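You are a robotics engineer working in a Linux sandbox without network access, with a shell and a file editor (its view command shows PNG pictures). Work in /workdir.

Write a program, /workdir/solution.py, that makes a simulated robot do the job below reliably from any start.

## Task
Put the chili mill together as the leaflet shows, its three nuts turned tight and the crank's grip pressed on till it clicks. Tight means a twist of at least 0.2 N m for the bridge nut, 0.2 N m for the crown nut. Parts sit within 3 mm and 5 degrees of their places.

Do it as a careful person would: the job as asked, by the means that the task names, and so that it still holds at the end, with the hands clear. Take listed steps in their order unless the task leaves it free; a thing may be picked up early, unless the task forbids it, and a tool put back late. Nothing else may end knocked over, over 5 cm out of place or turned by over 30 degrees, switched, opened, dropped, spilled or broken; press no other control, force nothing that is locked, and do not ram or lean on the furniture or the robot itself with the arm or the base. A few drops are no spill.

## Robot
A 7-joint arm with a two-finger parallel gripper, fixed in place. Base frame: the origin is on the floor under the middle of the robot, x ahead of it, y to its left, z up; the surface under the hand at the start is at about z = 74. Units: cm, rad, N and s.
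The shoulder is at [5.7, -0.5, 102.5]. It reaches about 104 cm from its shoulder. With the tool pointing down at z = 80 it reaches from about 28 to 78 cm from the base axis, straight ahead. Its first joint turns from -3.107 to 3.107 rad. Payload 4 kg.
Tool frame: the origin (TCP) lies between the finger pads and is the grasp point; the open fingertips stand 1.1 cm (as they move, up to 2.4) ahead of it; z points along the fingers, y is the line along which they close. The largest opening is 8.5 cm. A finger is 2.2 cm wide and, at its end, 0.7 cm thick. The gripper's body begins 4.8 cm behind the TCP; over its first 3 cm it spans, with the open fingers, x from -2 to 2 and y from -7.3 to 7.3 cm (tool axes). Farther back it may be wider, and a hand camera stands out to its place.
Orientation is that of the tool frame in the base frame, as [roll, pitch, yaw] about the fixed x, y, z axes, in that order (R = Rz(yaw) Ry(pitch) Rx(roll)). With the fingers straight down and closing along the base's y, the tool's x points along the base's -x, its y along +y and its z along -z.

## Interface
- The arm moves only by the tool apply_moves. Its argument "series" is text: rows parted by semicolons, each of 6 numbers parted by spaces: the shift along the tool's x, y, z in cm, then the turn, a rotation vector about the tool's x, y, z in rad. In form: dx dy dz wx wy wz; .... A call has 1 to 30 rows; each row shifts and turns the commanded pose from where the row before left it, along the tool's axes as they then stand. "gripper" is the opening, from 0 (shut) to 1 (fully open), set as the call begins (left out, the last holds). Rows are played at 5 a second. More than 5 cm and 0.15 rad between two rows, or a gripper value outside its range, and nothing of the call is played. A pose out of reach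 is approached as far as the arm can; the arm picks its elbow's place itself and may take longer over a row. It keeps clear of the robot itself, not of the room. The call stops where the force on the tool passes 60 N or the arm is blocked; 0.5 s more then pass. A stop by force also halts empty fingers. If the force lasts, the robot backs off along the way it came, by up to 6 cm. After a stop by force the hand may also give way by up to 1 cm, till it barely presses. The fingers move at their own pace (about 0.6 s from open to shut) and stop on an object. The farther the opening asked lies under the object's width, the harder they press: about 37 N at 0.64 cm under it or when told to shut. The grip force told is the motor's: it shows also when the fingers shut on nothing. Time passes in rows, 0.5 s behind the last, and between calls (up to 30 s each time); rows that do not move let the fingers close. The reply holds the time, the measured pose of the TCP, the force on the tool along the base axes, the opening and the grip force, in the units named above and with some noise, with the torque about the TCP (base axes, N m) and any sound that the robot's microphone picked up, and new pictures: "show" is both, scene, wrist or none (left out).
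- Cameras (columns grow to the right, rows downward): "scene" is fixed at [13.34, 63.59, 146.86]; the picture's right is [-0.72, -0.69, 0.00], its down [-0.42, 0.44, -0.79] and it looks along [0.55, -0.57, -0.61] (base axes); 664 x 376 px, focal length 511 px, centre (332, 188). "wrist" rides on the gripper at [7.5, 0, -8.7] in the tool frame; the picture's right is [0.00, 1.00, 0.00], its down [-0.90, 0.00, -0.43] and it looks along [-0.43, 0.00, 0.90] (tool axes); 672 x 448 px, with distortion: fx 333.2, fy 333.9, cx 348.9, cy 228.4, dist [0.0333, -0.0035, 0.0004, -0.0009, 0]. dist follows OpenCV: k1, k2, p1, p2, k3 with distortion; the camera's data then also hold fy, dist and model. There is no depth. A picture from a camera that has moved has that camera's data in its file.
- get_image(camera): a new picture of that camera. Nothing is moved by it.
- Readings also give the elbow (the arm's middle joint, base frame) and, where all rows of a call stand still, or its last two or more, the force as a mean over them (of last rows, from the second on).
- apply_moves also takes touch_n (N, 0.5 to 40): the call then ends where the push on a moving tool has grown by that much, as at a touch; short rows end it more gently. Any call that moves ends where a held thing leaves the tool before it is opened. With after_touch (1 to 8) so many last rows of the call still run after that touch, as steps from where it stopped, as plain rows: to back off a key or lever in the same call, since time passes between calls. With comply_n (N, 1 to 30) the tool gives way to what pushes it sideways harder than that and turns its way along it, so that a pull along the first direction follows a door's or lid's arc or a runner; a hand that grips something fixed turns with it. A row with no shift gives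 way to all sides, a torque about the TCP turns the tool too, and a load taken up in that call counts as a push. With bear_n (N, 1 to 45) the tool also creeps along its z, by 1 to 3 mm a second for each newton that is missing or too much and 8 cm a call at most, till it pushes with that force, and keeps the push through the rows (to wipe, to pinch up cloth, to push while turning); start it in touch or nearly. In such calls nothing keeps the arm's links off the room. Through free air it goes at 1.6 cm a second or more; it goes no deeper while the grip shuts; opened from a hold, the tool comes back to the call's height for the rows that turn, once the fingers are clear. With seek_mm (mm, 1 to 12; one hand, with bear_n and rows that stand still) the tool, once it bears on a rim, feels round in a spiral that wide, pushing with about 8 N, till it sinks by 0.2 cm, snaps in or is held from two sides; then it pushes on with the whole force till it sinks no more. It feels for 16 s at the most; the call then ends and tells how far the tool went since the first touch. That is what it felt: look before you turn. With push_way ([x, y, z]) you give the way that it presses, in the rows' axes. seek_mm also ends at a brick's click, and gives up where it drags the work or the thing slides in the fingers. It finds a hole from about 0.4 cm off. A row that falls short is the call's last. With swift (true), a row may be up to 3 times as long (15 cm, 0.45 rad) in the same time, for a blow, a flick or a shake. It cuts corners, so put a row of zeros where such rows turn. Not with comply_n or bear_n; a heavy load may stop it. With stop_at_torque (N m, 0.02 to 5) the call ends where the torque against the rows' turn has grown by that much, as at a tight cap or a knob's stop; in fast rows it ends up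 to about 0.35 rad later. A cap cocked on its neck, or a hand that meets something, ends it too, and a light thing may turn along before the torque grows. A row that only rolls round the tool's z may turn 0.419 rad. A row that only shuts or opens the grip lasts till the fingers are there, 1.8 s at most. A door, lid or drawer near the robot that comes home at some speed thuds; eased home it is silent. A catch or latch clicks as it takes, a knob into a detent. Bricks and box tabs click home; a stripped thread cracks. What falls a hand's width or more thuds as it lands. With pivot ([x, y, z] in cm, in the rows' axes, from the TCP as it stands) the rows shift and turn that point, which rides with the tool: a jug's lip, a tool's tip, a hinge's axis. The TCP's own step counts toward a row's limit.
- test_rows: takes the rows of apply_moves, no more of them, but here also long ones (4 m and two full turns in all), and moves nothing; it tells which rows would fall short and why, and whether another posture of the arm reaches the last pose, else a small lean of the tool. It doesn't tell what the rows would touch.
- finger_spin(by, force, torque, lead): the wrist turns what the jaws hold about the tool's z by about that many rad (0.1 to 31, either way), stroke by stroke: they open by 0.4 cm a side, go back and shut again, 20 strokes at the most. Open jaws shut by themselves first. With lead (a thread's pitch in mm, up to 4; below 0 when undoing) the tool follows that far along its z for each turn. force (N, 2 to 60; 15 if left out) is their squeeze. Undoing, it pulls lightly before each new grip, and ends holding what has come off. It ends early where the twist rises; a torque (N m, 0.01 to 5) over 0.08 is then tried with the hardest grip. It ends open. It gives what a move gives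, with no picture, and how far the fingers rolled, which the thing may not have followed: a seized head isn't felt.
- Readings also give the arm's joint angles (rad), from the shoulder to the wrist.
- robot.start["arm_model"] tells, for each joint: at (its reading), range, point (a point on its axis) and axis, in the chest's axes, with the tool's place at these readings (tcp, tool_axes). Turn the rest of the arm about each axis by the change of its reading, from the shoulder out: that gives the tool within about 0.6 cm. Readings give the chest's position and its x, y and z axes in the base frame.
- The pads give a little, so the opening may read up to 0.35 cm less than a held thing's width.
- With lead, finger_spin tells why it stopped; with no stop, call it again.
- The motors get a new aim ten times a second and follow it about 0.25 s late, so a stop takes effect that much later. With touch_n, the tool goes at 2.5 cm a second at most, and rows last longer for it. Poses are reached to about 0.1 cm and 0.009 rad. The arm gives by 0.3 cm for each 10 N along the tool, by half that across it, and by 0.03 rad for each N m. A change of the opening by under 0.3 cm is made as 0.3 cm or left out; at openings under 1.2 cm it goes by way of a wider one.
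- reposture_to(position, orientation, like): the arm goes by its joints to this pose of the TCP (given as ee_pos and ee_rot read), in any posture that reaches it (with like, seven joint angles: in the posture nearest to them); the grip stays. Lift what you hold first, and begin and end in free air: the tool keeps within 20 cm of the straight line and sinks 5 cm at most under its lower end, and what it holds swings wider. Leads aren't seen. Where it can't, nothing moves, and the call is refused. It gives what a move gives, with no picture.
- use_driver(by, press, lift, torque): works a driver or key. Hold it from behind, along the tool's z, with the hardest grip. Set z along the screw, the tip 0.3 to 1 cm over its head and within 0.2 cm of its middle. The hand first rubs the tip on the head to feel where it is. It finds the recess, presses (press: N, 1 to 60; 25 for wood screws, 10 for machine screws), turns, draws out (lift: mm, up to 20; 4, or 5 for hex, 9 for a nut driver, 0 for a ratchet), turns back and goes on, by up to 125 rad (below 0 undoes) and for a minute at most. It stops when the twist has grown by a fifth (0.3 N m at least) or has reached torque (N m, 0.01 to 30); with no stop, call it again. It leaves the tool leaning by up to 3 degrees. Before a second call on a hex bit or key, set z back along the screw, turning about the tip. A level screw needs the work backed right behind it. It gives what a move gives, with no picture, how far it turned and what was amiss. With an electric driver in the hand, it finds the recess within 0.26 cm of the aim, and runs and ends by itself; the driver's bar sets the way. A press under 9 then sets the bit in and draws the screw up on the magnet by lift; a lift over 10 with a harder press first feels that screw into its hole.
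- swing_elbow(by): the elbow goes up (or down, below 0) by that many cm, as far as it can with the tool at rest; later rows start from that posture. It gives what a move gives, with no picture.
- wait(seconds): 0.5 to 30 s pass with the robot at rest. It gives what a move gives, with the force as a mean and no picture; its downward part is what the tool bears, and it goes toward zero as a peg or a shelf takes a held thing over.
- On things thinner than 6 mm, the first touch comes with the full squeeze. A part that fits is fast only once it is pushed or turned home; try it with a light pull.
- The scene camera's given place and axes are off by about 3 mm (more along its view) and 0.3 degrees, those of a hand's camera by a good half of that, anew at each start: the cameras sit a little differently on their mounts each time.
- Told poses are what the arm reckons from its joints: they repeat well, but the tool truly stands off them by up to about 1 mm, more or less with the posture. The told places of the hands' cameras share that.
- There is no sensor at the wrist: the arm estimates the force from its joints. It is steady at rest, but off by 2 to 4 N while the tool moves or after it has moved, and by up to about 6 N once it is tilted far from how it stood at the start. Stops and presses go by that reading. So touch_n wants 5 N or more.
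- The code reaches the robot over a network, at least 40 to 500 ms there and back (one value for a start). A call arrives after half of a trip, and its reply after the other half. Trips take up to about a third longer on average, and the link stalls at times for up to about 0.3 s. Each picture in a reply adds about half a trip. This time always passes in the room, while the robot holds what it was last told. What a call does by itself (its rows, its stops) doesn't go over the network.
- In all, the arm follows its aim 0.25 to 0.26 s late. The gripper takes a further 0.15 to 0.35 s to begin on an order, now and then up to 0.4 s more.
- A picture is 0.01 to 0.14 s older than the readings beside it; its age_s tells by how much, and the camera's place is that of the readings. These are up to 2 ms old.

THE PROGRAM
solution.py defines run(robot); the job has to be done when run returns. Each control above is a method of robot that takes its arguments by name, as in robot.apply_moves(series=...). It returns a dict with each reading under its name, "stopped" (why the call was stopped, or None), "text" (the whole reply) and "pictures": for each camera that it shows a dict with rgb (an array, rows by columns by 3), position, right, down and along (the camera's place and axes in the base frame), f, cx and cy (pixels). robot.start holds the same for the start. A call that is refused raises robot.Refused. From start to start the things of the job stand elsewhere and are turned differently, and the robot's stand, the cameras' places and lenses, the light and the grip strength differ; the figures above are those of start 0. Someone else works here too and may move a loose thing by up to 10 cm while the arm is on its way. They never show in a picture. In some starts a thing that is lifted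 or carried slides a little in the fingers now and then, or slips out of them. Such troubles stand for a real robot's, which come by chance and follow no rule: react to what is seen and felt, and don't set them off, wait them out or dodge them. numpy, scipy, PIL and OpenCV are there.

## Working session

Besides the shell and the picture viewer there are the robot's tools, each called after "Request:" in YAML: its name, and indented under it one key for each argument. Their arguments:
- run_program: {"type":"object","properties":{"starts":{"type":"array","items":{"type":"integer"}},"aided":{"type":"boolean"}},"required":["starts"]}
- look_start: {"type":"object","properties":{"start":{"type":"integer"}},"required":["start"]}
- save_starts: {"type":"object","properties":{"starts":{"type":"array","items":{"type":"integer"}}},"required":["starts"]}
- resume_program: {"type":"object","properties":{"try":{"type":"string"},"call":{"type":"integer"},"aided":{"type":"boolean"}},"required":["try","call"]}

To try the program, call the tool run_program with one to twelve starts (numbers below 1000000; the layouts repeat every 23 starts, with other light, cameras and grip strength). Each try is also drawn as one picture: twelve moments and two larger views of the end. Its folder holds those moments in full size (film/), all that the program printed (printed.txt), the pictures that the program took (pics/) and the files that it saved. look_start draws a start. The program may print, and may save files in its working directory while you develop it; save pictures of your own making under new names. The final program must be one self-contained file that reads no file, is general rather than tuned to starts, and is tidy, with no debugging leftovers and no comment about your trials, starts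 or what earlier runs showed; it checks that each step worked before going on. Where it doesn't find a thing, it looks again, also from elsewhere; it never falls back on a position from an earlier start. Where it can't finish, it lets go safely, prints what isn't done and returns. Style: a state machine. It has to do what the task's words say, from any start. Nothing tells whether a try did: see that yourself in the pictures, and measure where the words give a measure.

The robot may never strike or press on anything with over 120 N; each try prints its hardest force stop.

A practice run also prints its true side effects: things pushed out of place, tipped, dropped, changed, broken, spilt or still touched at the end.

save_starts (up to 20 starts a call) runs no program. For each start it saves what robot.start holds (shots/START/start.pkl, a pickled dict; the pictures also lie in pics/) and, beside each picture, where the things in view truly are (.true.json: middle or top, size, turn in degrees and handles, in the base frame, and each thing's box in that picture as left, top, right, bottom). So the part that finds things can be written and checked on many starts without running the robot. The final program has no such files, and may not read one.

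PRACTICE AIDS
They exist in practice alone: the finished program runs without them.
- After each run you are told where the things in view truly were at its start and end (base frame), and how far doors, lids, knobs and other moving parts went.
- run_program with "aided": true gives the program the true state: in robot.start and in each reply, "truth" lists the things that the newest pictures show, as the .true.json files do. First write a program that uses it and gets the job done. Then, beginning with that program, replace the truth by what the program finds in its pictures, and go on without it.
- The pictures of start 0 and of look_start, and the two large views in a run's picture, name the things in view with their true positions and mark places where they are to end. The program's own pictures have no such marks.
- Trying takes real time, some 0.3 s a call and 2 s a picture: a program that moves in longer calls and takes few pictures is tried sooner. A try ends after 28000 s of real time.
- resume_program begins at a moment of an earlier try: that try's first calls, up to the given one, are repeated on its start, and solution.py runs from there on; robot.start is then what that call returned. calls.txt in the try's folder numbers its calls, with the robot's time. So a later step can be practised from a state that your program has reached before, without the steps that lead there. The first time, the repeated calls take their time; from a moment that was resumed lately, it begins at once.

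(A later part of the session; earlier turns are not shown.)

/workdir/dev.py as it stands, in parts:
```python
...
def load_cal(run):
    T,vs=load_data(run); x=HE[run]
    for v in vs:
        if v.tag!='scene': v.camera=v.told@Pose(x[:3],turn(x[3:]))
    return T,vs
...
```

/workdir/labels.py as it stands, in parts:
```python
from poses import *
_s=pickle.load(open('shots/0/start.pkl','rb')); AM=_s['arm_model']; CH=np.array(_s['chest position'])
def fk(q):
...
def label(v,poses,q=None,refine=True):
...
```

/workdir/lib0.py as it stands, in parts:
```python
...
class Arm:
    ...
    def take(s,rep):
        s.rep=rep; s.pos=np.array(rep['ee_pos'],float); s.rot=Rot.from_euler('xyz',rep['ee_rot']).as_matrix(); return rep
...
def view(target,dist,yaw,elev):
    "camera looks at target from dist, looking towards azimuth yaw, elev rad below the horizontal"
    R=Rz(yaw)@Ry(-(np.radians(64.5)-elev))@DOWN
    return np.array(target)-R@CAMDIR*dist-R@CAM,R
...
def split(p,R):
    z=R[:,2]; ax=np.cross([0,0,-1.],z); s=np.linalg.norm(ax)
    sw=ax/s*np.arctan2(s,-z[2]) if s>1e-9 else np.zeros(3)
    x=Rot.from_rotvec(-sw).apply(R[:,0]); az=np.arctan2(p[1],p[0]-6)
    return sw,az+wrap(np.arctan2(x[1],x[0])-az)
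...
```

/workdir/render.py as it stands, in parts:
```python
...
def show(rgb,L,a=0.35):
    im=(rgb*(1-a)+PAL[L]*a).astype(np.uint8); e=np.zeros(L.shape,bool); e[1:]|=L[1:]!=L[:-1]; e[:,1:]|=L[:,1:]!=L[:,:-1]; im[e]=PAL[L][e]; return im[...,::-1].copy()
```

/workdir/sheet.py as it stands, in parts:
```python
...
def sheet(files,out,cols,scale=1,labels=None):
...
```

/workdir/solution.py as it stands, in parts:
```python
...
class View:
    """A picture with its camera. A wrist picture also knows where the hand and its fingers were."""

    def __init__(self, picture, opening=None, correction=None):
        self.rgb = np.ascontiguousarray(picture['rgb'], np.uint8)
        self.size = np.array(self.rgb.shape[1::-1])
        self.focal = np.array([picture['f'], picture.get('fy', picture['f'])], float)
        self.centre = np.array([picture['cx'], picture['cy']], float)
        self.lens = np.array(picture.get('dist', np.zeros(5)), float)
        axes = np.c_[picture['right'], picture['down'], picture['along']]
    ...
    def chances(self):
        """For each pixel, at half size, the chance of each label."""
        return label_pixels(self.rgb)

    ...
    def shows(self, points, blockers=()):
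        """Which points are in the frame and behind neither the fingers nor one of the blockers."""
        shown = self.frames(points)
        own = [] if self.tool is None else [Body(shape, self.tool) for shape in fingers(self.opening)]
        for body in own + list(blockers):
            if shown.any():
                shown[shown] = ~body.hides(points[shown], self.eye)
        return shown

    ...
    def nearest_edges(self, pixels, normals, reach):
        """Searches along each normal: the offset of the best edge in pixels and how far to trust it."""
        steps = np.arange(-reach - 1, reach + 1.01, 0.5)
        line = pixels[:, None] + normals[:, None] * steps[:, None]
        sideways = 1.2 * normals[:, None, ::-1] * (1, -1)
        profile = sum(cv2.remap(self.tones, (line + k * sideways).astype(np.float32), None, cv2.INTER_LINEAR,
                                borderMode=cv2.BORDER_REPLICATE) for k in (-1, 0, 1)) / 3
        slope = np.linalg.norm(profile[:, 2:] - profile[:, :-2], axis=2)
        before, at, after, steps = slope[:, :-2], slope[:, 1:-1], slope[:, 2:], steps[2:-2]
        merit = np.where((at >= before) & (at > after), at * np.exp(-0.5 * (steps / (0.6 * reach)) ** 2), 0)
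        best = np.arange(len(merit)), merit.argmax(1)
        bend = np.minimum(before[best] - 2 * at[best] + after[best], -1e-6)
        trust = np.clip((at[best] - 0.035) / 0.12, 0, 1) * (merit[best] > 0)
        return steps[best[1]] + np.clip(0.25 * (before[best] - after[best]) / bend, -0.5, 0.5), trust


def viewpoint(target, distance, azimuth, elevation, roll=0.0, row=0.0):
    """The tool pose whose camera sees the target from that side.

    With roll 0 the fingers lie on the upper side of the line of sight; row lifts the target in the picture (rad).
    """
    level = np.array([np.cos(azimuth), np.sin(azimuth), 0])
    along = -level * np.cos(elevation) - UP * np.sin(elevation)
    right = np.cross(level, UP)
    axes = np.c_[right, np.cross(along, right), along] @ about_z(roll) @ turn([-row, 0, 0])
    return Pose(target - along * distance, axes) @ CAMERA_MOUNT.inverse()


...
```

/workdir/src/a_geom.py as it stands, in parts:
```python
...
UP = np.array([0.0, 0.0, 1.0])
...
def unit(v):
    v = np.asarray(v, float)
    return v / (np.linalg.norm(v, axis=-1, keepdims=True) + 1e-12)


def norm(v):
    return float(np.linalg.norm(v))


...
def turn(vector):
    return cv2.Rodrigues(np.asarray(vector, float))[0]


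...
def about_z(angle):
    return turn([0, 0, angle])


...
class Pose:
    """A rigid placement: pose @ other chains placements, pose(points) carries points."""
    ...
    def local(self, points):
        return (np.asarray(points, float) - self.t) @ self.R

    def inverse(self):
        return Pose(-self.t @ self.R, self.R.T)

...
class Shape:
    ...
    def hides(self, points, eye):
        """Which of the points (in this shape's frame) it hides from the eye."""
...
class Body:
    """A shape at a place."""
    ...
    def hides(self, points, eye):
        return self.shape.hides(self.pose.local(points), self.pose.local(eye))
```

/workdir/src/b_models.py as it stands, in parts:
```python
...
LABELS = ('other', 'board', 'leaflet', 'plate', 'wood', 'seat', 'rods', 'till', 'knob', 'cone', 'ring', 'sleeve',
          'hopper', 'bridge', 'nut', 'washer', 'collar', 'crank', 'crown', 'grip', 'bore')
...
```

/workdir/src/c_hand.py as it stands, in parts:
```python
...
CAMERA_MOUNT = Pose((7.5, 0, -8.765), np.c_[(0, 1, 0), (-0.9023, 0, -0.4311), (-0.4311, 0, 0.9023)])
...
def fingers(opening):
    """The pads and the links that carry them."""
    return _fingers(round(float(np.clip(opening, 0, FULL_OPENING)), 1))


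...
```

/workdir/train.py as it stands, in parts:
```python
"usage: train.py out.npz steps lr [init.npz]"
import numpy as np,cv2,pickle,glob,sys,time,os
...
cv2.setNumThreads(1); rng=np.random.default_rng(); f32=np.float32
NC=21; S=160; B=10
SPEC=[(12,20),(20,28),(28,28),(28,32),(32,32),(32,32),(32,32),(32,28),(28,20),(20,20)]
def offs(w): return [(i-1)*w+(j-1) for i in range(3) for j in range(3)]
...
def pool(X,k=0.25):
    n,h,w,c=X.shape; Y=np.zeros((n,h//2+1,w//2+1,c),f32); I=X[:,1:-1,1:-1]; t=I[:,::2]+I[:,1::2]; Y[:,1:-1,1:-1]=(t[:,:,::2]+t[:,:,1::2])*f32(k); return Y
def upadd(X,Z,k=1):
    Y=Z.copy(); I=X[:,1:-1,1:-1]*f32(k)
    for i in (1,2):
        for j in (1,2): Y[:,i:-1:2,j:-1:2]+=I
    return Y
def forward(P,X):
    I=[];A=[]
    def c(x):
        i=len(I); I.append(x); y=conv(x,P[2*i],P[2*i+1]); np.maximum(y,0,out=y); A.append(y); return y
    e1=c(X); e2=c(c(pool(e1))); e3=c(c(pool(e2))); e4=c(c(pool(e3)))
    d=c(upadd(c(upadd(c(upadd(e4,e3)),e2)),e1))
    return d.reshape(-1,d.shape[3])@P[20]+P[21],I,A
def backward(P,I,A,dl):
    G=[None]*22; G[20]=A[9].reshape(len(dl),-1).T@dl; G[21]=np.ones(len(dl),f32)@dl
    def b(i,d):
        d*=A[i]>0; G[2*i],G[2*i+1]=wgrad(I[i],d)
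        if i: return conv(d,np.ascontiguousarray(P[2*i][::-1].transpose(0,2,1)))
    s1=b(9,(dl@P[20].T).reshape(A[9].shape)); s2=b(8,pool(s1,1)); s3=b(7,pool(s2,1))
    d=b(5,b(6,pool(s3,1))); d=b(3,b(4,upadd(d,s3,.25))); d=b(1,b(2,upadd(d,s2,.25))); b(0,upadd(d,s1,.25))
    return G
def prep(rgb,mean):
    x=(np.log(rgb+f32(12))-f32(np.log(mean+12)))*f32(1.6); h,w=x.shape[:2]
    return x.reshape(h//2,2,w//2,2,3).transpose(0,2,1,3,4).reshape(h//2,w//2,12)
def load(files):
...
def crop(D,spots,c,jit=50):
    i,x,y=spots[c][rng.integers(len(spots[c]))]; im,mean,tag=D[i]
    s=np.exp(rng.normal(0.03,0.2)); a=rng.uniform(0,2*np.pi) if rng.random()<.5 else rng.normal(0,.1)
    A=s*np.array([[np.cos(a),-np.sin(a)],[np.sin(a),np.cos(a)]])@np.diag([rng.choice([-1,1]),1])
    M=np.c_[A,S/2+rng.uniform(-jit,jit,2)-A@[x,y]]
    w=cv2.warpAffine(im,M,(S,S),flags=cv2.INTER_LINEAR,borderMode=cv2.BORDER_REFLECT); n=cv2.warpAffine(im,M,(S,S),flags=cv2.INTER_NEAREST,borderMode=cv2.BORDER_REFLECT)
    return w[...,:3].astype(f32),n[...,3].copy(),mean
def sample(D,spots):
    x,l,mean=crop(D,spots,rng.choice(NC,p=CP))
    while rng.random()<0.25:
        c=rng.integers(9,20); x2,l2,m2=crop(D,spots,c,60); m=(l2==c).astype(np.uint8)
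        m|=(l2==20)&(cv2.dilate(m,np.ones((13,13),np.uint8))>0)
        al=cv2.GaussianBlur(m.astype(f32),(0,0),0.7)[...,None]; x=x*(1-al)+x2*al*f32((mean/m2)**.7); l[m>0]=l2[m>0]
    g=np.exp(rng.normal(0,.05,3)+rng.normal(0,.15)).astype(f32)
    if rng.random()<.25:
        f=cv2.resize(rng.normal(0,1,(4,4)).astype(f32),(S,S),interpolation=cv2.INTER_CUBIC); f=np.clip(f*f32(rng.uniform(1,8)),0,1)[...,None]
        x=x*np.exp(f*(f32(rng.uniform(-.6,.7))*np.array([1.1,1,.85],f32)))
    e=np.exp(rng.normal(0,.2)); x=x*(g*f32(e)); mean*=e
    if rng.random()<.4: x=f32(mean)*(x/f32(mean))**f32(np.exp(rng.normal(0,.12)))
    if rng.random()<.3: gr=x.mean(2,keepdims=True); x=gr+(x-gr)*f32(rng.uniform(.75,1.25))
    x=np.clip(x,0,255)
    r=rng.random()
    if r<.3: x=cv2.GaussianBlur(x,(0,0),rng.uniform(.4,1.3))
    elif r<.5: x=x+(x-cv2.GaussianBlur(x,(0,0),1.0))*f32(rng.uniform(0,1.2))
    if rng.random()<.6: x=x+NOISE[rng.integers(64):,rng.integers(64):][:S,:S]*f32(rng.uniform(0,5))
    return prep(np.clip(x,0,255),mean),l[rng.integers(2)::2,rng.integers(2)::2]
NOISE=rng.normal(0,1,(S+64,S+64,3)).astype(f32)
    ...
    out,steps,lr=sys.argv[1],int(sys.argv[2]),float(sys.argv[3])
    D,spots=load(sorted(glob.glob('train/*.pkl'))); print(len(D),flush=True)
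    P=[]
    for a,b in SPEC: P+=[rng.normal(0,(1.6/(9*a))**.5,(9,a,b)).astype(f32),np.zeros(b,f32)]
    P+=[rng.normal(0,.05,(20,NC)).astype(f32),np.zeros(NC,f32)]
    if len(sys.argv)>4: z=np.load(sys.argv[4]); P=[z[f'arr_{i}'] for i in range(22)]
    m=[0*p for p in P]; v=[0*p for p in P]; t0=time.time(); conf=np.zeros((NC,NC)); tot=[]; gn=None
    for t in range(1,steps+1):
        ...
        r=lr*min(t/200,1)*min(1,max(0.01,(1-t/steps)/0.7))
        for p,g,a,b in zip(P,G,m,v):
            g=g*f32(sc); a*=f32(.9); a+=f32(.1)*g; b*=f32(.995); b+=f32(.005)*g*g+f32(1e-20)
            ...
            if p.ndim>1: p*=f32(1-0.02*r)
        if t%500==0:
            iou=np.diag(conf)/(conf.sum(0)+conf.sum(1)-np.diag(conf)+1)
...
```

```bash
cd /workdir; cat > src/d_camera.py <<'EOF'


# ---------------------------------------------------------------- pictures

LAYERS = ((12, 20), (20, 28), (28, 28), (28, 32), (32, 32), (32, 32), (32, 32), (32, 28), (28, 20), (20, 20))


@functools.lru_cache(None)
def network():
    """The weights and biases of the small U-Net that labels pixels."""
    data = zlib.decompress(base64.b85decode(''.join(WEIGHTS.split())))
    layers, at = [], 0
    for taps, inputs, outputs in [(9, *sizes) for sizes in LAYERS] + [(1, LAYERS[-1][1], len(LABELS))]:
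        scale, bias = np.frombuffer(data, '<f4', 2 * outputs, at).reshape(2, outputs)
        steps = np.frombuffer(data, np.int8, taps * inputs * outputs, at + 8 * outputs)
        layers.append((steps.reshape(taps, inputs, outputs) * scale, bias))
        at += 8 * outputs + steps.size
    return layers


def label_pixels(rgb):
    """For each pixel, at half size, the chance of each label."""
    layers = iter(network())

    def convolve(x):
        weights, bias = next(layers)
        padded = np.pad(x, ((1, 1), (1, 1), (0, 0)))
        taps = (padded[k // 3:k // 3 + x.shape[0], k % 3:k % 3 + x.shape[1]] @ weights[k] for k in range(9))
        return np.maximum(sum(taps, bias), 0)

    def blocks(x):
        return x.reshape(x.shape[0] // 2, 2, x.shape[1] // 2, 2, -1).swapaxes(1, 2)

    rows, columns = rgb.shape[:2]
    padded = np.pad(rgb, ((0, -rows % 16), (0, -columns % 16), (0, 0)), 'reflect')
    x = blocks((1.6 * np.log((padded + 12.0) / (rgb.mean() + 12))).astype(np.float32))
    levels = [convolve(x.reshape(*x.shape[:2], 12))]
    for _ in range(3):
        levels.append(convolve(convolve(blocks(levels[-1]).mean((2, 3)))))
    x = levels.pop()
    while levels:
        x = convolve(x.repeat(2, 0).repeat(2, 1) + levels.pop())
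    weights, bias = next(layers)
    scores = x[:rows // 2, :columns // 2] @ weights[0] + bias
    scores = np.exp(np.maximum(scores - scores.max(-1, keepdims=True), -12))
    return (scores * (255.4 / scores.sum(-1, keepdims=True))).astype(np.uint8)


def label_numbers(names):
    return [LABELS.index(name) for name in names]


class Patch:
    """A connected stretch of a picture: the rays of its outline, and where something may cut that outline."""

    def __init__(self, view, outline, area, cut):
        self.area, self.cut = area, cut
        self.rays = view.rays(outline)
        self.pixel = (outline.min(0) + outline.max(0)) / 2
        self.ray = view.rays(self.pixel)[0]


class View:
    """A picture with its camera. A wrist picture also knows where the hand and its fingers were."""

    def __init__(self, picture, opening=None, correction=None):
        self.rgb = np.ascontiguousarray(picture['rgb'], np.uint8)
        self.size = np.array(self.rgb.shape[1::-1])
        self.focal = np.array([picture['f'], picture.get('fy', picture['f'])], float)
        self.centre = np.array([picture['cx'], picture['cy']], float)
        self.lens = np.array(picture.get('dist', np.zeros(5)), float)
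        axes = np.c_[picture['right'], picture['down'], picture['along']]
        self.told = Pose(picture['position'], Rotation.from_matrix(axes).as_matrix())
        self.camera = self.told @ (correction or Pose())
        self.opening = opening
        self.tool = None if opening is None else self.told @ CAMERA_MOUNT.inverse()
        self._patches = {}

    @property
    def eye(self):
        return self.camera.t

    @functools.cached_property
    def tones(self):
        return cv2.GaussianBlur(np.log(self.rgb.astype(np.float32) + 25), (0, 0), 0.7)

    @functools.cached_property
    def chances(self):
        return label_pixels(self.rgb)

    @functools.cached_property
    def screened(self):
        """At half size, the pixels at the frame's border or near the fingers."""
        mask = np.pad(np.zeros(self.size[::-1] // 2 - 2, np.uint8), 1, constant_values=1)
        for shape in fingers(self.opening) if self.tool else ():
            for solid in shape.solids:
                corners = (self.project(self.tool(solid.corners)) / 2).astype(np.int32)
                cv2.fillConvexPoly(mask, cv2.convexHull(corners), 1)
        return mask

    def project(self, points):
        p = self.camera.local(points)
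        depth = np.maximum(p[..., 2], 0.5)
        x, y = np.clip(p[..., 0] / depth, -2, 2), np.clip(p[..., 1] / depth, -2, 2)
        k1, k2, p1, p2 = self.lens[:4]
        r2 = x * x + y * y
        gain = 1 + k1 * r2 + k2 * r2 * r2
        return np.stack([x * gain + 2 * p1 * x * y + p2 * (r2 + 2 * x * x),
                         y * gain + 2 * p2 * x * y + p1 * (r2 + 2 * y * y)], -1) * self.focal + self.centre

    def rays(self, pixels):
        matrix = np.array([[self.focal[0], 0, self.centre[0]], [0, self.focal[1], self.centre[1]], [0, 0, 1]])
        flat = cv2.undistortPoints(np.asarray(pixels, float).reshape(-1, 1, 2), matrix, self.lens)[:, 0]
        return unit(np.c_[flat, np.ones(len(flat))] @ self.camera.R.T)

    def on_level(self, ray, height):
        return self.eye + ray * (height - self.eye[2]) / min(ray[2], -0.05)

    def frames(self, points, margin=5):
        pixels = self.project(points)
        ahead = self.camera.local(points)[..., 2] > 3
        return ahead & (pixels > margin).all(-1) & (pixels < self.size - 1 - margin).all(-1)

    def shows(self, points, blockers=()):
        """Which points are in the frame and behind neither the fingers nor one of the blockers."""
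        shown = self.frames(points)
        own = [Body(shape, self.tool) for shape in fingers(self.opening)] if self.tool else []
        for body in own + list(blockers):
            if shown.any():
                shown[shown] = ~body.hides(points[shown], self.eye)
        return shown

    def chance(self, points, labels):
        """The chance that each point's pixel shows one of the labels."""
        rows, columns = self.chances.shape[:2]
        u, v = np.moveaxis((self.project(points) / 2 + 0.25).astype(int), -1, 0)
        return self.chances[np.clip(v, 0, rows - 1), np.clip(u, 0, columns - 1)][..., label_numbers(labels)].sum(-1) / 255

    def patches(self, labels):
        """The patches that show any of the labels."""
        if labels not in self._patches:
            own, bore = self.chances[..., label_numbers(labels)].sum(-1, dtype=np.uint8), self.chances[..., -1]
            harmless = self.chances[..., label_numbers(('other', 'board', 'bore'))].sum(-1, dtype=np.uint8)
            foreign = cv2.erode((own + harmless < 110).astype(np.uint8), np.ones((2, 2)))
            cut = cv2.dilate(foreign | self.screened, np.ones((5, 5)))
            mask = cv2.resize(own + bore * (cv2.dilate(own, np.ones((5, 5))) > 128), None, fx=2, fy=2) > 127
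            outlines = cv2.findContours(mask.astype(np.uint8), cv2.RETR_EXTERNAL, cv2.CHAIN_APPROX_NONE)[0]
            self._patches[labels] = [Patch(self, o[:, 0], cv2.contourArea(o), cut[o[:, 0, 1] // 2, o[:, 0, 0] // 2] > 0)
                                     for o in outlines if cv2.contourArea(o) > 20]
        return self._patches[labels]

    def nearest_edges(self, pixels, normals, reach):
        """Searches along each normal: the offset of the best edge in pixels and how far to trust it."""
        steps = np.arange(-reach - 1, reach + 1.01, 0.5)
        line = pixels[:, None] + normals[:, None] * steps[:, None]
        sideways = 1.2 * normals[:, None, ::-1] * (1, -1)
        profile = sum(cv2.remap(self.tones, (line + k * sideways).astype(np.float32), None, cv2.INTER_LINEAR,
                                borderMode=cv2.BORDER_REPLICATE) for k in (-1, 0, 1)) / 3
        slope = np.linalg.norm(profile[:, 2:] - profile[:, :-2], axis=2)
        before, at, after, steps = slope[:, :-2], slope[:, 1:-1], slope[:, 2:], steps[2:-2]
        merit = np.where((at >= before) & (at > after), at * np.exp(-0.5 * (steps / (0.6 * reach)) ** 2), 0)
        best = np.arange(len(merit)), merit.argmax(1)
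        bend = np.minimum(before[best] - 2 * at[best] + after[best], -1e-6)
        trust = np.clip((at[best] - 0.035) / 0.12, 0, 1) * (merit[best] > 0)
        return steps[best[1]] + np.clip(0.25 * (before[best] - after[best]) / bend, -0.5, 0.5), trust


def viewpoint(target, distance, azimuth, elevation, roll=0.0, row=0.0):
    """The tool pose whose camera sees the target from that side.

    With roll 0 the fingers lie on the upper side of the line of sight; row lifts the target in the picture (rad).
    """
    level = np.array([np.cos(azimuth), np.sin(azimuth), 0])
    along = -level * np.cos(elevation) - UP * np.sin(elevation)
    right = np.cross(level, UP)
    axes = np.c_[right, np.cross(along, right), along] @ about_z(roll) @ turn([-row, 0, 0])
    return Pose(target - along * distance, axes) @ CAMERA_MOUNT.inverse()
EOF
cat > pack.py <<'EOF'
import sys,numpy as np,zlib,base64
z=np.load(sys.argv[1]); out=b''; LV=int(sys.argv[2]) if len(sys.argv)>2 else 63
for i in range(11):
    W=z[f'arr_{2*i}']; b=z[f'arr_{2*i+1}']; W=W.reshape(-1,W.shape[-1]); s=(np.abs(W).max(0)/(127 if i in(0,10) else LV)+1e-12).astype('<f4')
    out+=s.tobytes()+b.astype('<f4').tobytes()+np.round(W/s).astype(np.int8).tobytes()
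t=base64.b85encode(zlib.compress(out,9)).decode()
open('/workdir/src/z_weights.py','w').write('\n\n# ---------------------------------------------------------------- the weights of the network, packed\n\nWEIGHTS = """\n'+'\n'.join(t[i:i+120] for i in range(0,len(t),120))+'\n"""\n'); print(len(t))
EOF
sleep 420; tail -n 3 train2.log; python pack.py net2.npz; cat > t1.py <<'EOF'
from render import *
T,vs=load_cal(sys.argv[1]); t=time.time()
ims=[show(v.rgb,cv2.resize(v.chances,None,fx=2,fy=2).argmax(-1),.5) for v in [vs[i] for i in eval(sys.argv[2])]]
print(time.time()-t); sheet(ims,'v/s.png',3)
EOF
OPENBLAS_NUM_THREADS=1 python t1.py 009_start1 "[1,4,6,8,10,12,14,18,20]"
```

```text
8000 760 0.5292 [80, 83, 63, 62, 68, 48, 16, 67, 11, 26, 42, 22, 87, 84, 41, 46, 59, 26, 69, 83, 49]
8500 813 0.5266 [79, 84, 69, 58, 58, 44, 17, 64, 4, 23, 39, 23, 87, 81, 45, 61, 52, 26, 69, 82, 45]
9000 865 0.5217 [77, 82, 58, 55, 67, 50, 22, 61, 7, 30, 53, 35, 89, 78, 33, 62, 60, 27, 73, 82, 48]
71197
0.730574369430542
```

View /workdir/v/s.png

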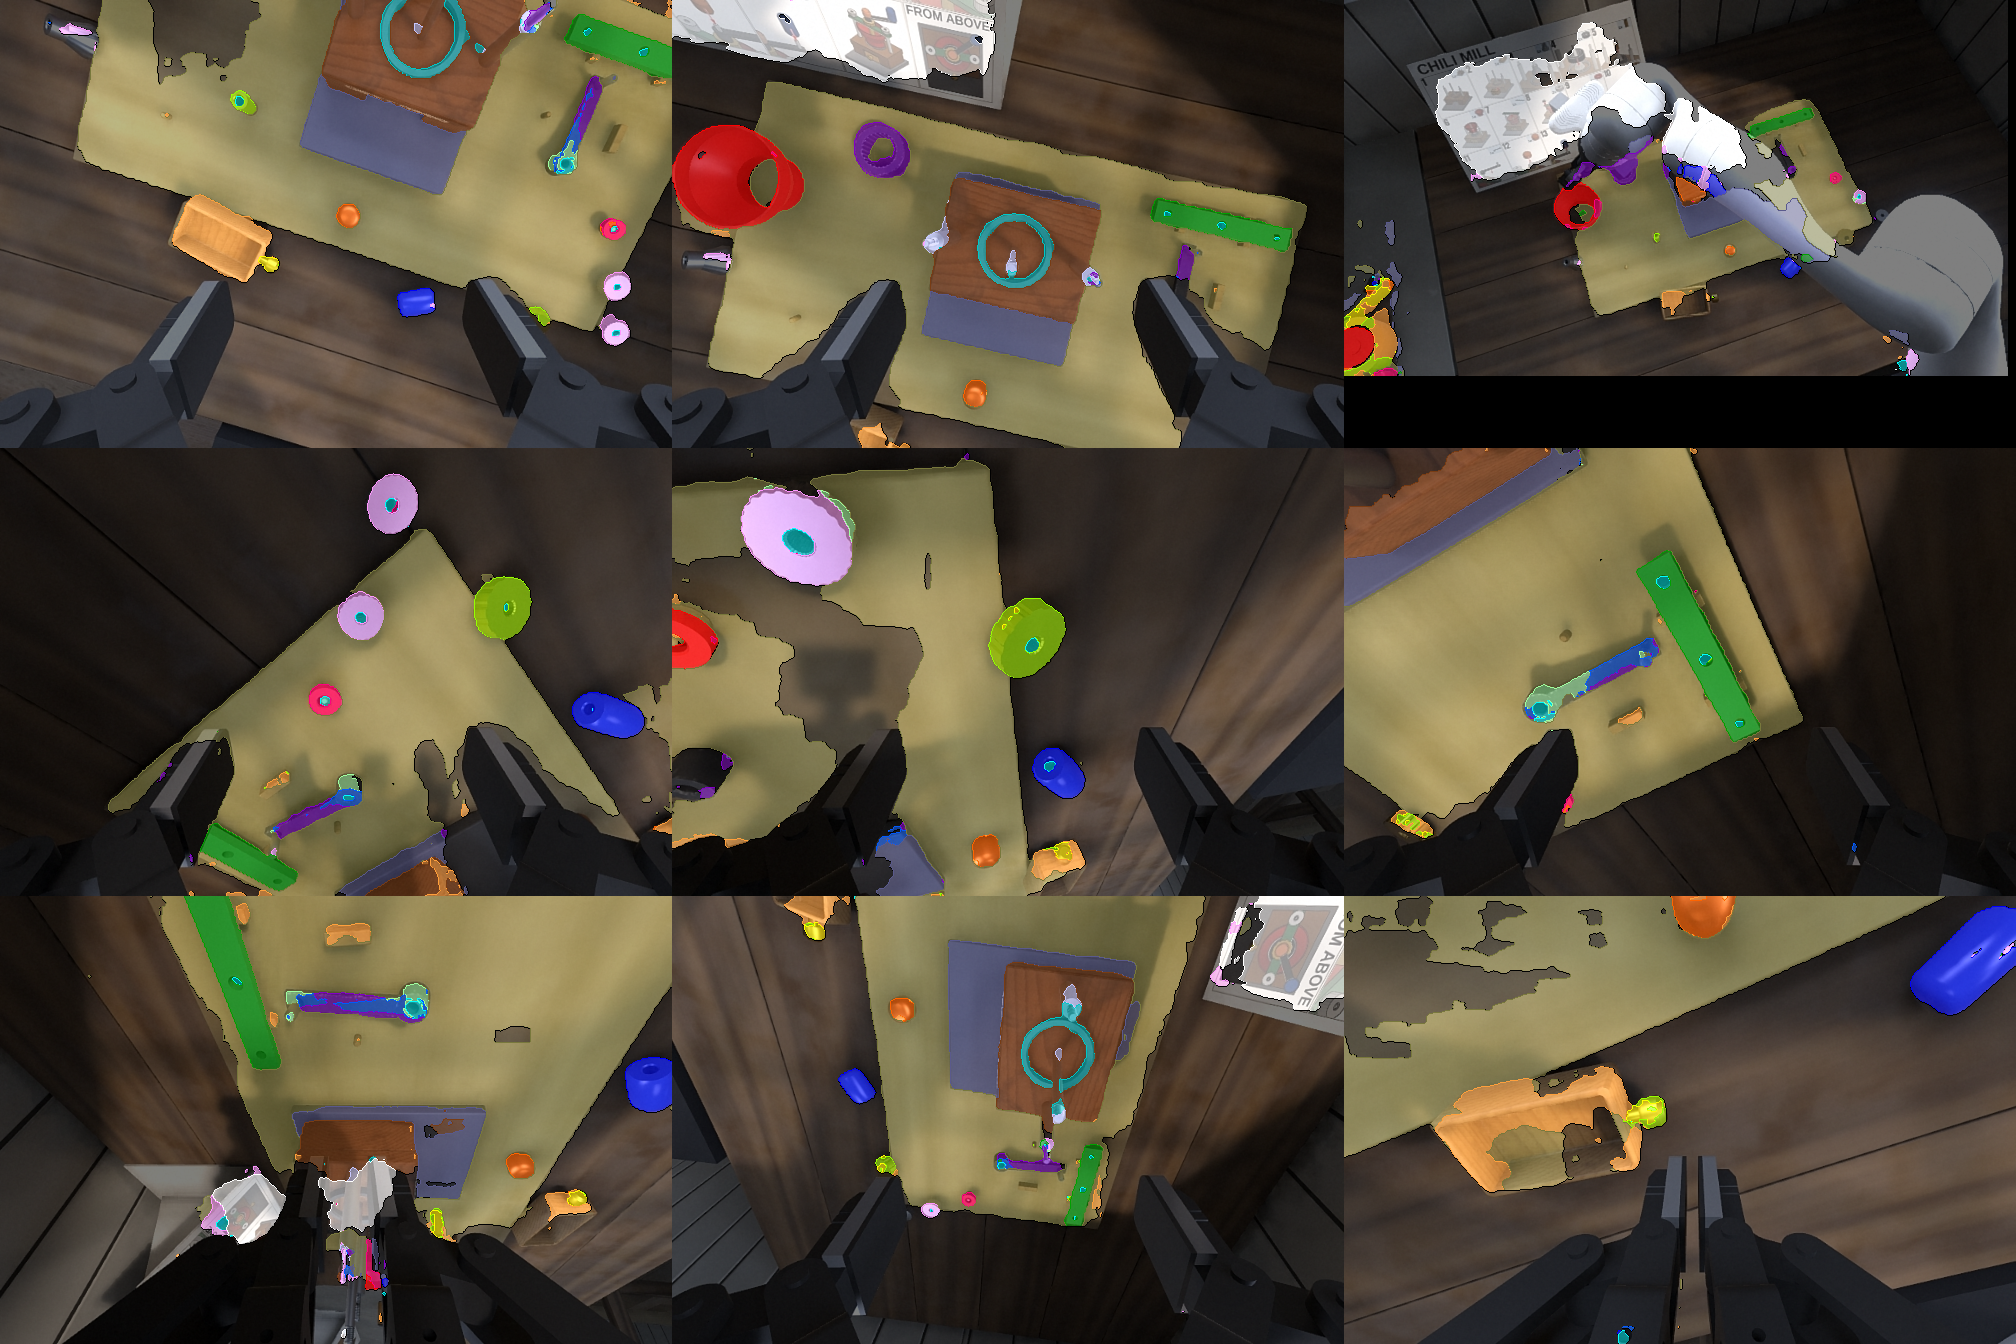

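```bash
cd /workdir; cat > t2.py <<'EOF'
from train import *
D,spots=load(sorted(glob.glob('train/*.pkl'))[:4]); z=np.load(sys.argv[1]); P=[z[f'arr_{i}'] for i in range(22)]
X=np.zeros((40,S//2+2,S//2+2,12),f32); ims=[]
from render import show,sheet
for k in range(40):
    x,l=sample(D,spots); X[k,1:-1,1:-1]=x
    rgb=np.clip(np.exp(x.reshape(80,80,2,2,3).transpose(0,2,1,3,4).reshape(160,160,3)/1.6)*100-12,0,255); ims.append(show(rgb,l.repeat(2,0).repeat(2,1),0.0))
sheet(ims,'v/s.png',10)
z,I,A=forward(P,X)
for i,a in enumerate(A): print(i,round(float(a.std()),2),round(float(np.sqrt((P[2*i]**2).sum((0,1))).mean()),2),np.sort(((a[:,1:-1,1:-1]>0).mean((0,1,2))*100).astype(int)).tolist())
EOF
OPENBLAS_NUM_THREADS=1 python t2.py net2.npz
```

```text
0 0.75 4.08 [10, 19, 19, 21, 21, 27, 28, 36, 42, 47, 63, 65, 67, 67, 69, 69, 70, 72, 76, 86]
1 0.92 3.01 [8, 8, 9, 10, 11, 11, 11, 12, 12, 13, 13, 14, 15, 15, 15, 15, 16, 16, 16, 17, 17, 23, 23, 28, 31, 34, 45, 48]
2 0.72 2.49 [4, 6, 6, 7, 9, 10, 11, 13, 13, 14, 14, 14, 15, 16, 16, 16, 18, 22, 23, 23, 26, 27, 29, 32, 37, 39, 45, 48]
3 0.75 2.67 [4, 5, 6, 6, 7, 7, 8, 8, 8, 8, 9, 9, 9, 9, 9, 10, 10, 10, 11, 11, 11, 12, 12, 14, 14, 14, 15, 15, 16, 17, 21, 22]
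4 0.46 2.42 [3, 6, 7, 8, 9, 9, 10, 10, 10, 11, 11, 11, 12, 14, 14, 15, 15, 17, 17, 17, 18, 20, 20, 20, 21, 23, 23, 25, 26, 30, 30, 31]
5 0.32 2.5 [4, 5, 5, 5, 7, 9, 9, 10, 11, 13, 14, 16, 18, 19, 21, 22, 24, 25, 26, 27, 28, 29, 32, 34, 35, 37, 38, 39, 39, 40, 43, 49]
6 0.51 2.32 [1, 3, 6, 9, 11, 11, 13, 15, 15, 17, 19, 22, 23, 24, 24, 25, 26, 28, 31, 35, 36, 40, 47, 48, 52, 54, 55, 56, 63, 64, 71, 73]
7 1.22 1.87 [0, 0, 0, 0, 1, 3, 3, 8, 10, 16, 17, 18, 34, 36, 39, 40, 42, 43, 45, 47, 48, 48, 52, 53, 56, 62, 74, 79]
8 3.23 1.8 [0, 0, 0, 3, 5, 12, 20, 24, 25, 37, 39, 44, 46, 51, 53, 54, 63, 70, 79, 84]
9 10.58 2.55 [19, 22, 33, 34, 36, 39, 41, 45, 48, 54, 56, 57, 66, 66, 75, 77, 77, 82, 84, 86]
```

View /workdir/v/s.png

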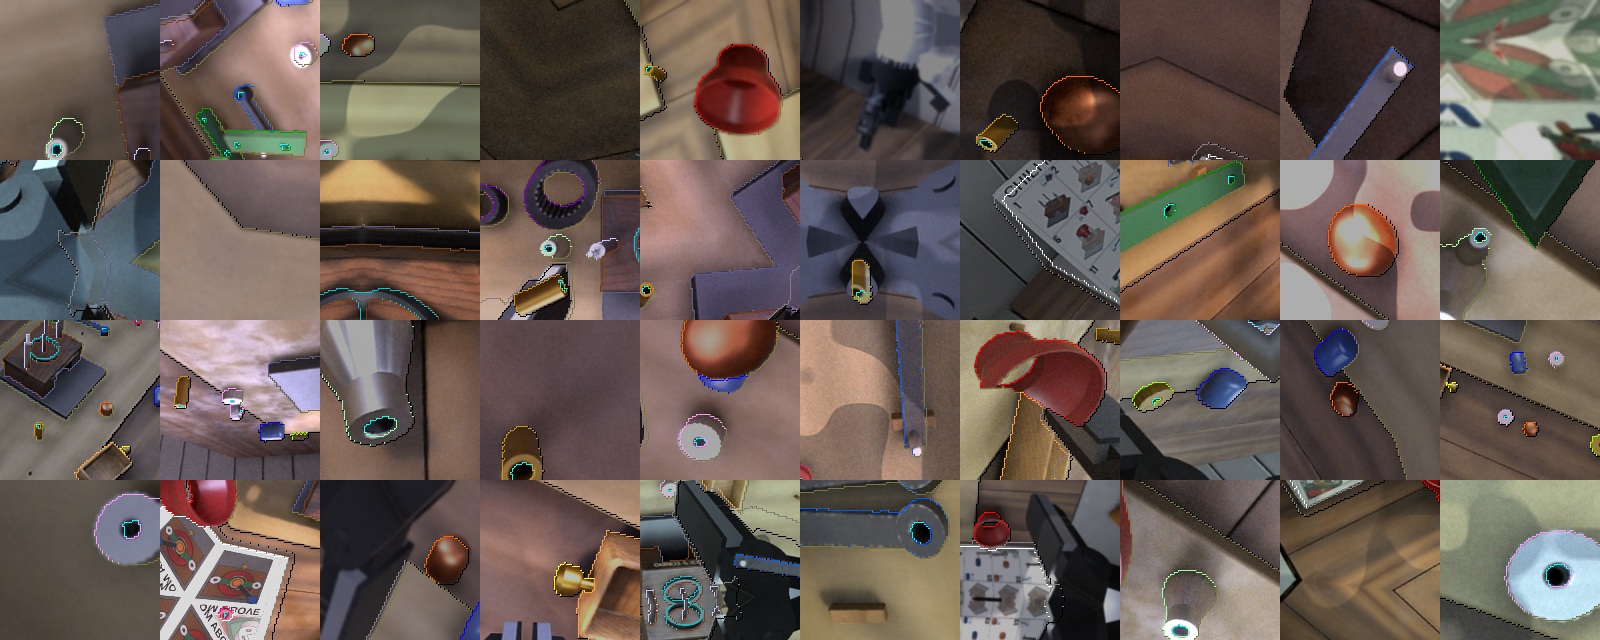

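```bash
cd /workdir; pkill -f net2.npz; python - <<'EOF'
s=open('train.py').read()
a=s.index("        for p,g,a,b in zip(P,G,m,v):"); b=s.index("        if t%500==0:")
s=s[:a]+'''        for i,st in enumerate(ST):
            W,b=P[2*i],P[2*i+1]; g=np.r_[G[2*i].reshape(-1,len(b)),G[2*i+1][None]]*f32(sc)
            if not st: st.update(L=g@g.T,R=g.T@g,m=0*g,v=0*g,U=np.linalg.eigh(g@g.T)[1][:,::-1].copy(),V=np.linalg.eigh(g.T@g)[1][:,::-1].copy()); continue
            st['m']+=f32(.07)*(g-st['m']); U,V=st['U'],st['V']; q=U.T@g@V; st['v']+=f32(.01)*(q*q-st['v'])
            u=U@((U.T@st['m']@V)/(np.sqrt(st['v']/f32(1-.99**(t-1)))+f32(1e-9)))@V.T*f32(r/(1-.93**(t-1)))
            W-=u[:-1].reshape(W.shape); b-=u[-1]; W*=f32(1-0.02*r)
            st['L']+=f32(.01)*(g@g.T-st['L']); st['R']+=f32(.01)*(g.T@g-st['R'])
            if (t+2*i)%25==0 or t<12:
                for M,Q,ax in (('L','U',0),('R','V',1)):
                    A_=st[M].astype(float)@st[Q]; o=np.argsort(-(A_*st[Q]).sum(0)); st['v']=st['v'].take(o,ax); st[Q]=np.linalg.qr(A_[:,o])[0].astype(f32)
'''+s[b:]
s=s.replace("m=[0*p for p in P]; v=[0*p for p in P];","ST=[{} for p in P[::2]];")
s=s.replace("SPEC=[(12,20),(20,28),(28,28),(28,32),(32,32),(32,32),(32,32),(32,28),(28,20),(20,20)]","SPEC=[(12,16),(16,28),(28,28),(28,36),(36,36),(36,36),(36,36),(36,36),(36,36),(36,36),(36,28),(28,16),(16,20)]")
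s=s.replace("""e4=c(c(pool(e3)))
    d=c(upadd(c(upadd(c(upadd(e4,e3)),e2)),e1))
    return d.reshape(-1,d.shape[3])@P[20]+P[21],I,A""","""e4=c(c(pool(e3))); e5=c(c(pool(e4)))
    d=c(upadd(c(upadd(c(upadd(c(upadd(e5,e4)),e3)),e2)),e1))
    return d.reshape(-1,d.shape[3])@P[-2]+P[-1],I,A""")
s=s.replace("G=[None]*22; G[20]=A[9].reshape(len(dl),-1).T@dl; G[21]=np.ones(len(dl),f32)@dl","G=[None]*len(P); G[-2]=A[-1].reshape(len(dl),-1).T@dl; G[-1]=np.ones(len(dl),f32)@dl")
s=s.replace("""    s1=b(9,(dl@P[20].T).reshape(A[9].shape)); s2=b(8,pool(s1,1)); s3=b(7,pool(s2,1))
    d=b(5,b(6,pool(s3,1)));""","""    s1=b(12,(dl@P[-2].T).reshape(A[-1].shape)); s2=b(11,pool(s1,1)); s3=b(10,pool(s2,1)); s4=b(9,pool(s3,1))
    d=b(7,b(8,pool(s4,1))); d=b(5,b(6,upadd(d,s4,.25)));""")
s=s.replace("for i in range(22)]","for i in range(len(P))]").replace("NC=21; S=160; B=10","NC=21; S=192; B=8").replace("rng.normal(0,.05,3)","rng.normal(0,.035,3)").replace("rng.normal(0,.05,(20,NC))","rng.normal(0,.15,(20,NC))")
s=s.replace("x=(np.log(rgb+f32(12))-f32(np.log(mean+12)))*f32(1.6); h,w","x=np.log(rgb+f32(12))-f32(np.log(mean+12)); x=x@(np.eye(3)*4-0.85).astype(f32); h,w")
s=s.replace("flags=cv2.INTER_NEAREST,borderMode=cv2.BORDER_REFLECT)","flags=cv2.INTER_NEAREST,borderMode=cv2.BORDER_CONSTANT,borderValue=(255,)*4); w[n[...,:3].min(2)==255]=w[n[...,:3].min(2)==255]")
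s=s.replace("; w[n[...,:3].min(2)==255]=w[n[...,:3].min(2)==255]","")
s=s.replace("    return prep(np.clip(x,0,255),mean),l[rng.integers(2)::2,rng.integers(2)::2]","    return prep(np.clip(x,0,255),mean),l[rng.integers(2)::2,rng.integers(2)::2]")
# outside the picture: zero input, as the padded convolution sees it
s=s.replace("    return w[...,:3].astype(f32),n[...,3].copy(),mean","    out=cv2.warpAffine(np.ones(im.shape[:2],np.uint8),M,(S,S),flags=cv2.INTER_NEAREST)==0; w[out]=mean\n    return w[...,:3].astype(f32),n[...,3].copy(),mean")
open('train.py','w').write(s)
s=open('src/d_camera.py').read()
s=s.replace("LAYERS = ((12, 20), (20, 28), (28, 28), (28, 32), (32, 32), (32, 32), (32, 32), (32, 28), (28, 20), (20, 20))","WIDTHS = (12, 16, 28, 28, 36, 36, 36, 36, 36, 36, 36, 28, 16, 20, len(LABELS))")
s=s.replace("for taps, inputs, outputs in [(9, *sizes) for sizes in LAYERS] + [(1, LAYERS[-1][1], len(LABELS))]:","for taps, inputs, outputs in zip([9] * 13 + [1], WIDTHS, WIDTHS[1:]):")
s=s.replace("""    padded = np.pad(rgb, ((0, -rows % 16), (0, -columns % 16), (0, 0)), 'reflect')
    x = blocks((1.6 * np.log((padded + 12.0) / (rgb.mean() + 12))).astype(np.float32))
""","""    x = np.log((rgb + 12.0) / (rgb.mean() + 12)) @ (4 * np.eye(3) - 0.85)
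    x = blocks(np.pad(x.astype(np.float32), ((0, -rows % 32), (0, -columns % 32), (0, 0))))
""").replace("for _ in range(3):\n        levels","for _ in range(4):\n        levels")
open('src/d_camera.py','w').write(s)
s=open('pack.py').read().replace("range(11)","range(14)").replace("in(0,10)","in(0,13)"); open('pack.py','w').write(s)
EOF
export OPENBLAS_NUM_THREADS=1; nohup python train.py net1.npz 30000 0.003 > train1.log 2>&1 &
export OPENBLAS_NUM_THREADS=1; nohup python train.py net2.npz 30000 0.0012 > train2.log 2>&1 &
sleep 330; cat train1.log train2.log
```

```text
680
500 56 1.3868 [49, 64, 21, 14, 24, 7, 0, 20, 0, 0, 6, 7, 46, 49, 6, 14, 25, 0, 17, 33, 5]
1000 112 0.5987 [77, 83, 57, 44, 57, 33, 5, 38, 1, 8, 23, 15, 78, 83, 29, 42, 48, 11, 71, 75, 42]
1500 167 0.4874 [81, 85, 58, 56, 61, 39, 12, 44, 1, 9, 32, 26, 81, 86, 31, 53, 54, 14, 67, 86, 43]
2000 222 0.456 [83, 87, 58, 65, 70, 50, 22, 60, 2, 16, 37, 27, 84, 86, 35, 59, 60, 22, 68, 84, 47]
2500 274 0.4261 [82, 87, 69, 63, 72, 48, 21, 64, 9, 23, 40, 30, 90, 82, 30, 53, 52, 29, 71, 82, 45]
680
500 57 1.4696 [46, 56, 15, 13, 17, 1, 0, 15, 0, 0, 4, 3, 63, 49, 0, 1, 48, 0, 11, 43, 2]
1000 114 0.6615 [72, 80, 49, 50, 53, 28, 1, 48, 0, 1, 13, 20, 79, 83, 21, 43, 45, 13, 54, 77, 35]
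1500 172 0.5016 [77, 85, 50, 57, 61, 31, 7, 62, 0, 13, 21, 20, 88, 80, 27, 44, 50, 19, 66, 79, 41]
2000 229 0.4459 [83, 87, 58, 66, 71, 49, 17, 57, 0, 14, 30, 18, 87, 83, 35, 56, 51, 19, 75, 84, 44]
2500 281 0.3921 [86, 90, 69, 69, 72, 49, 24, 64, 0, 21, 42, 29, 90, 87, 38, 56, 51, 28, 73, 85, 50]
```

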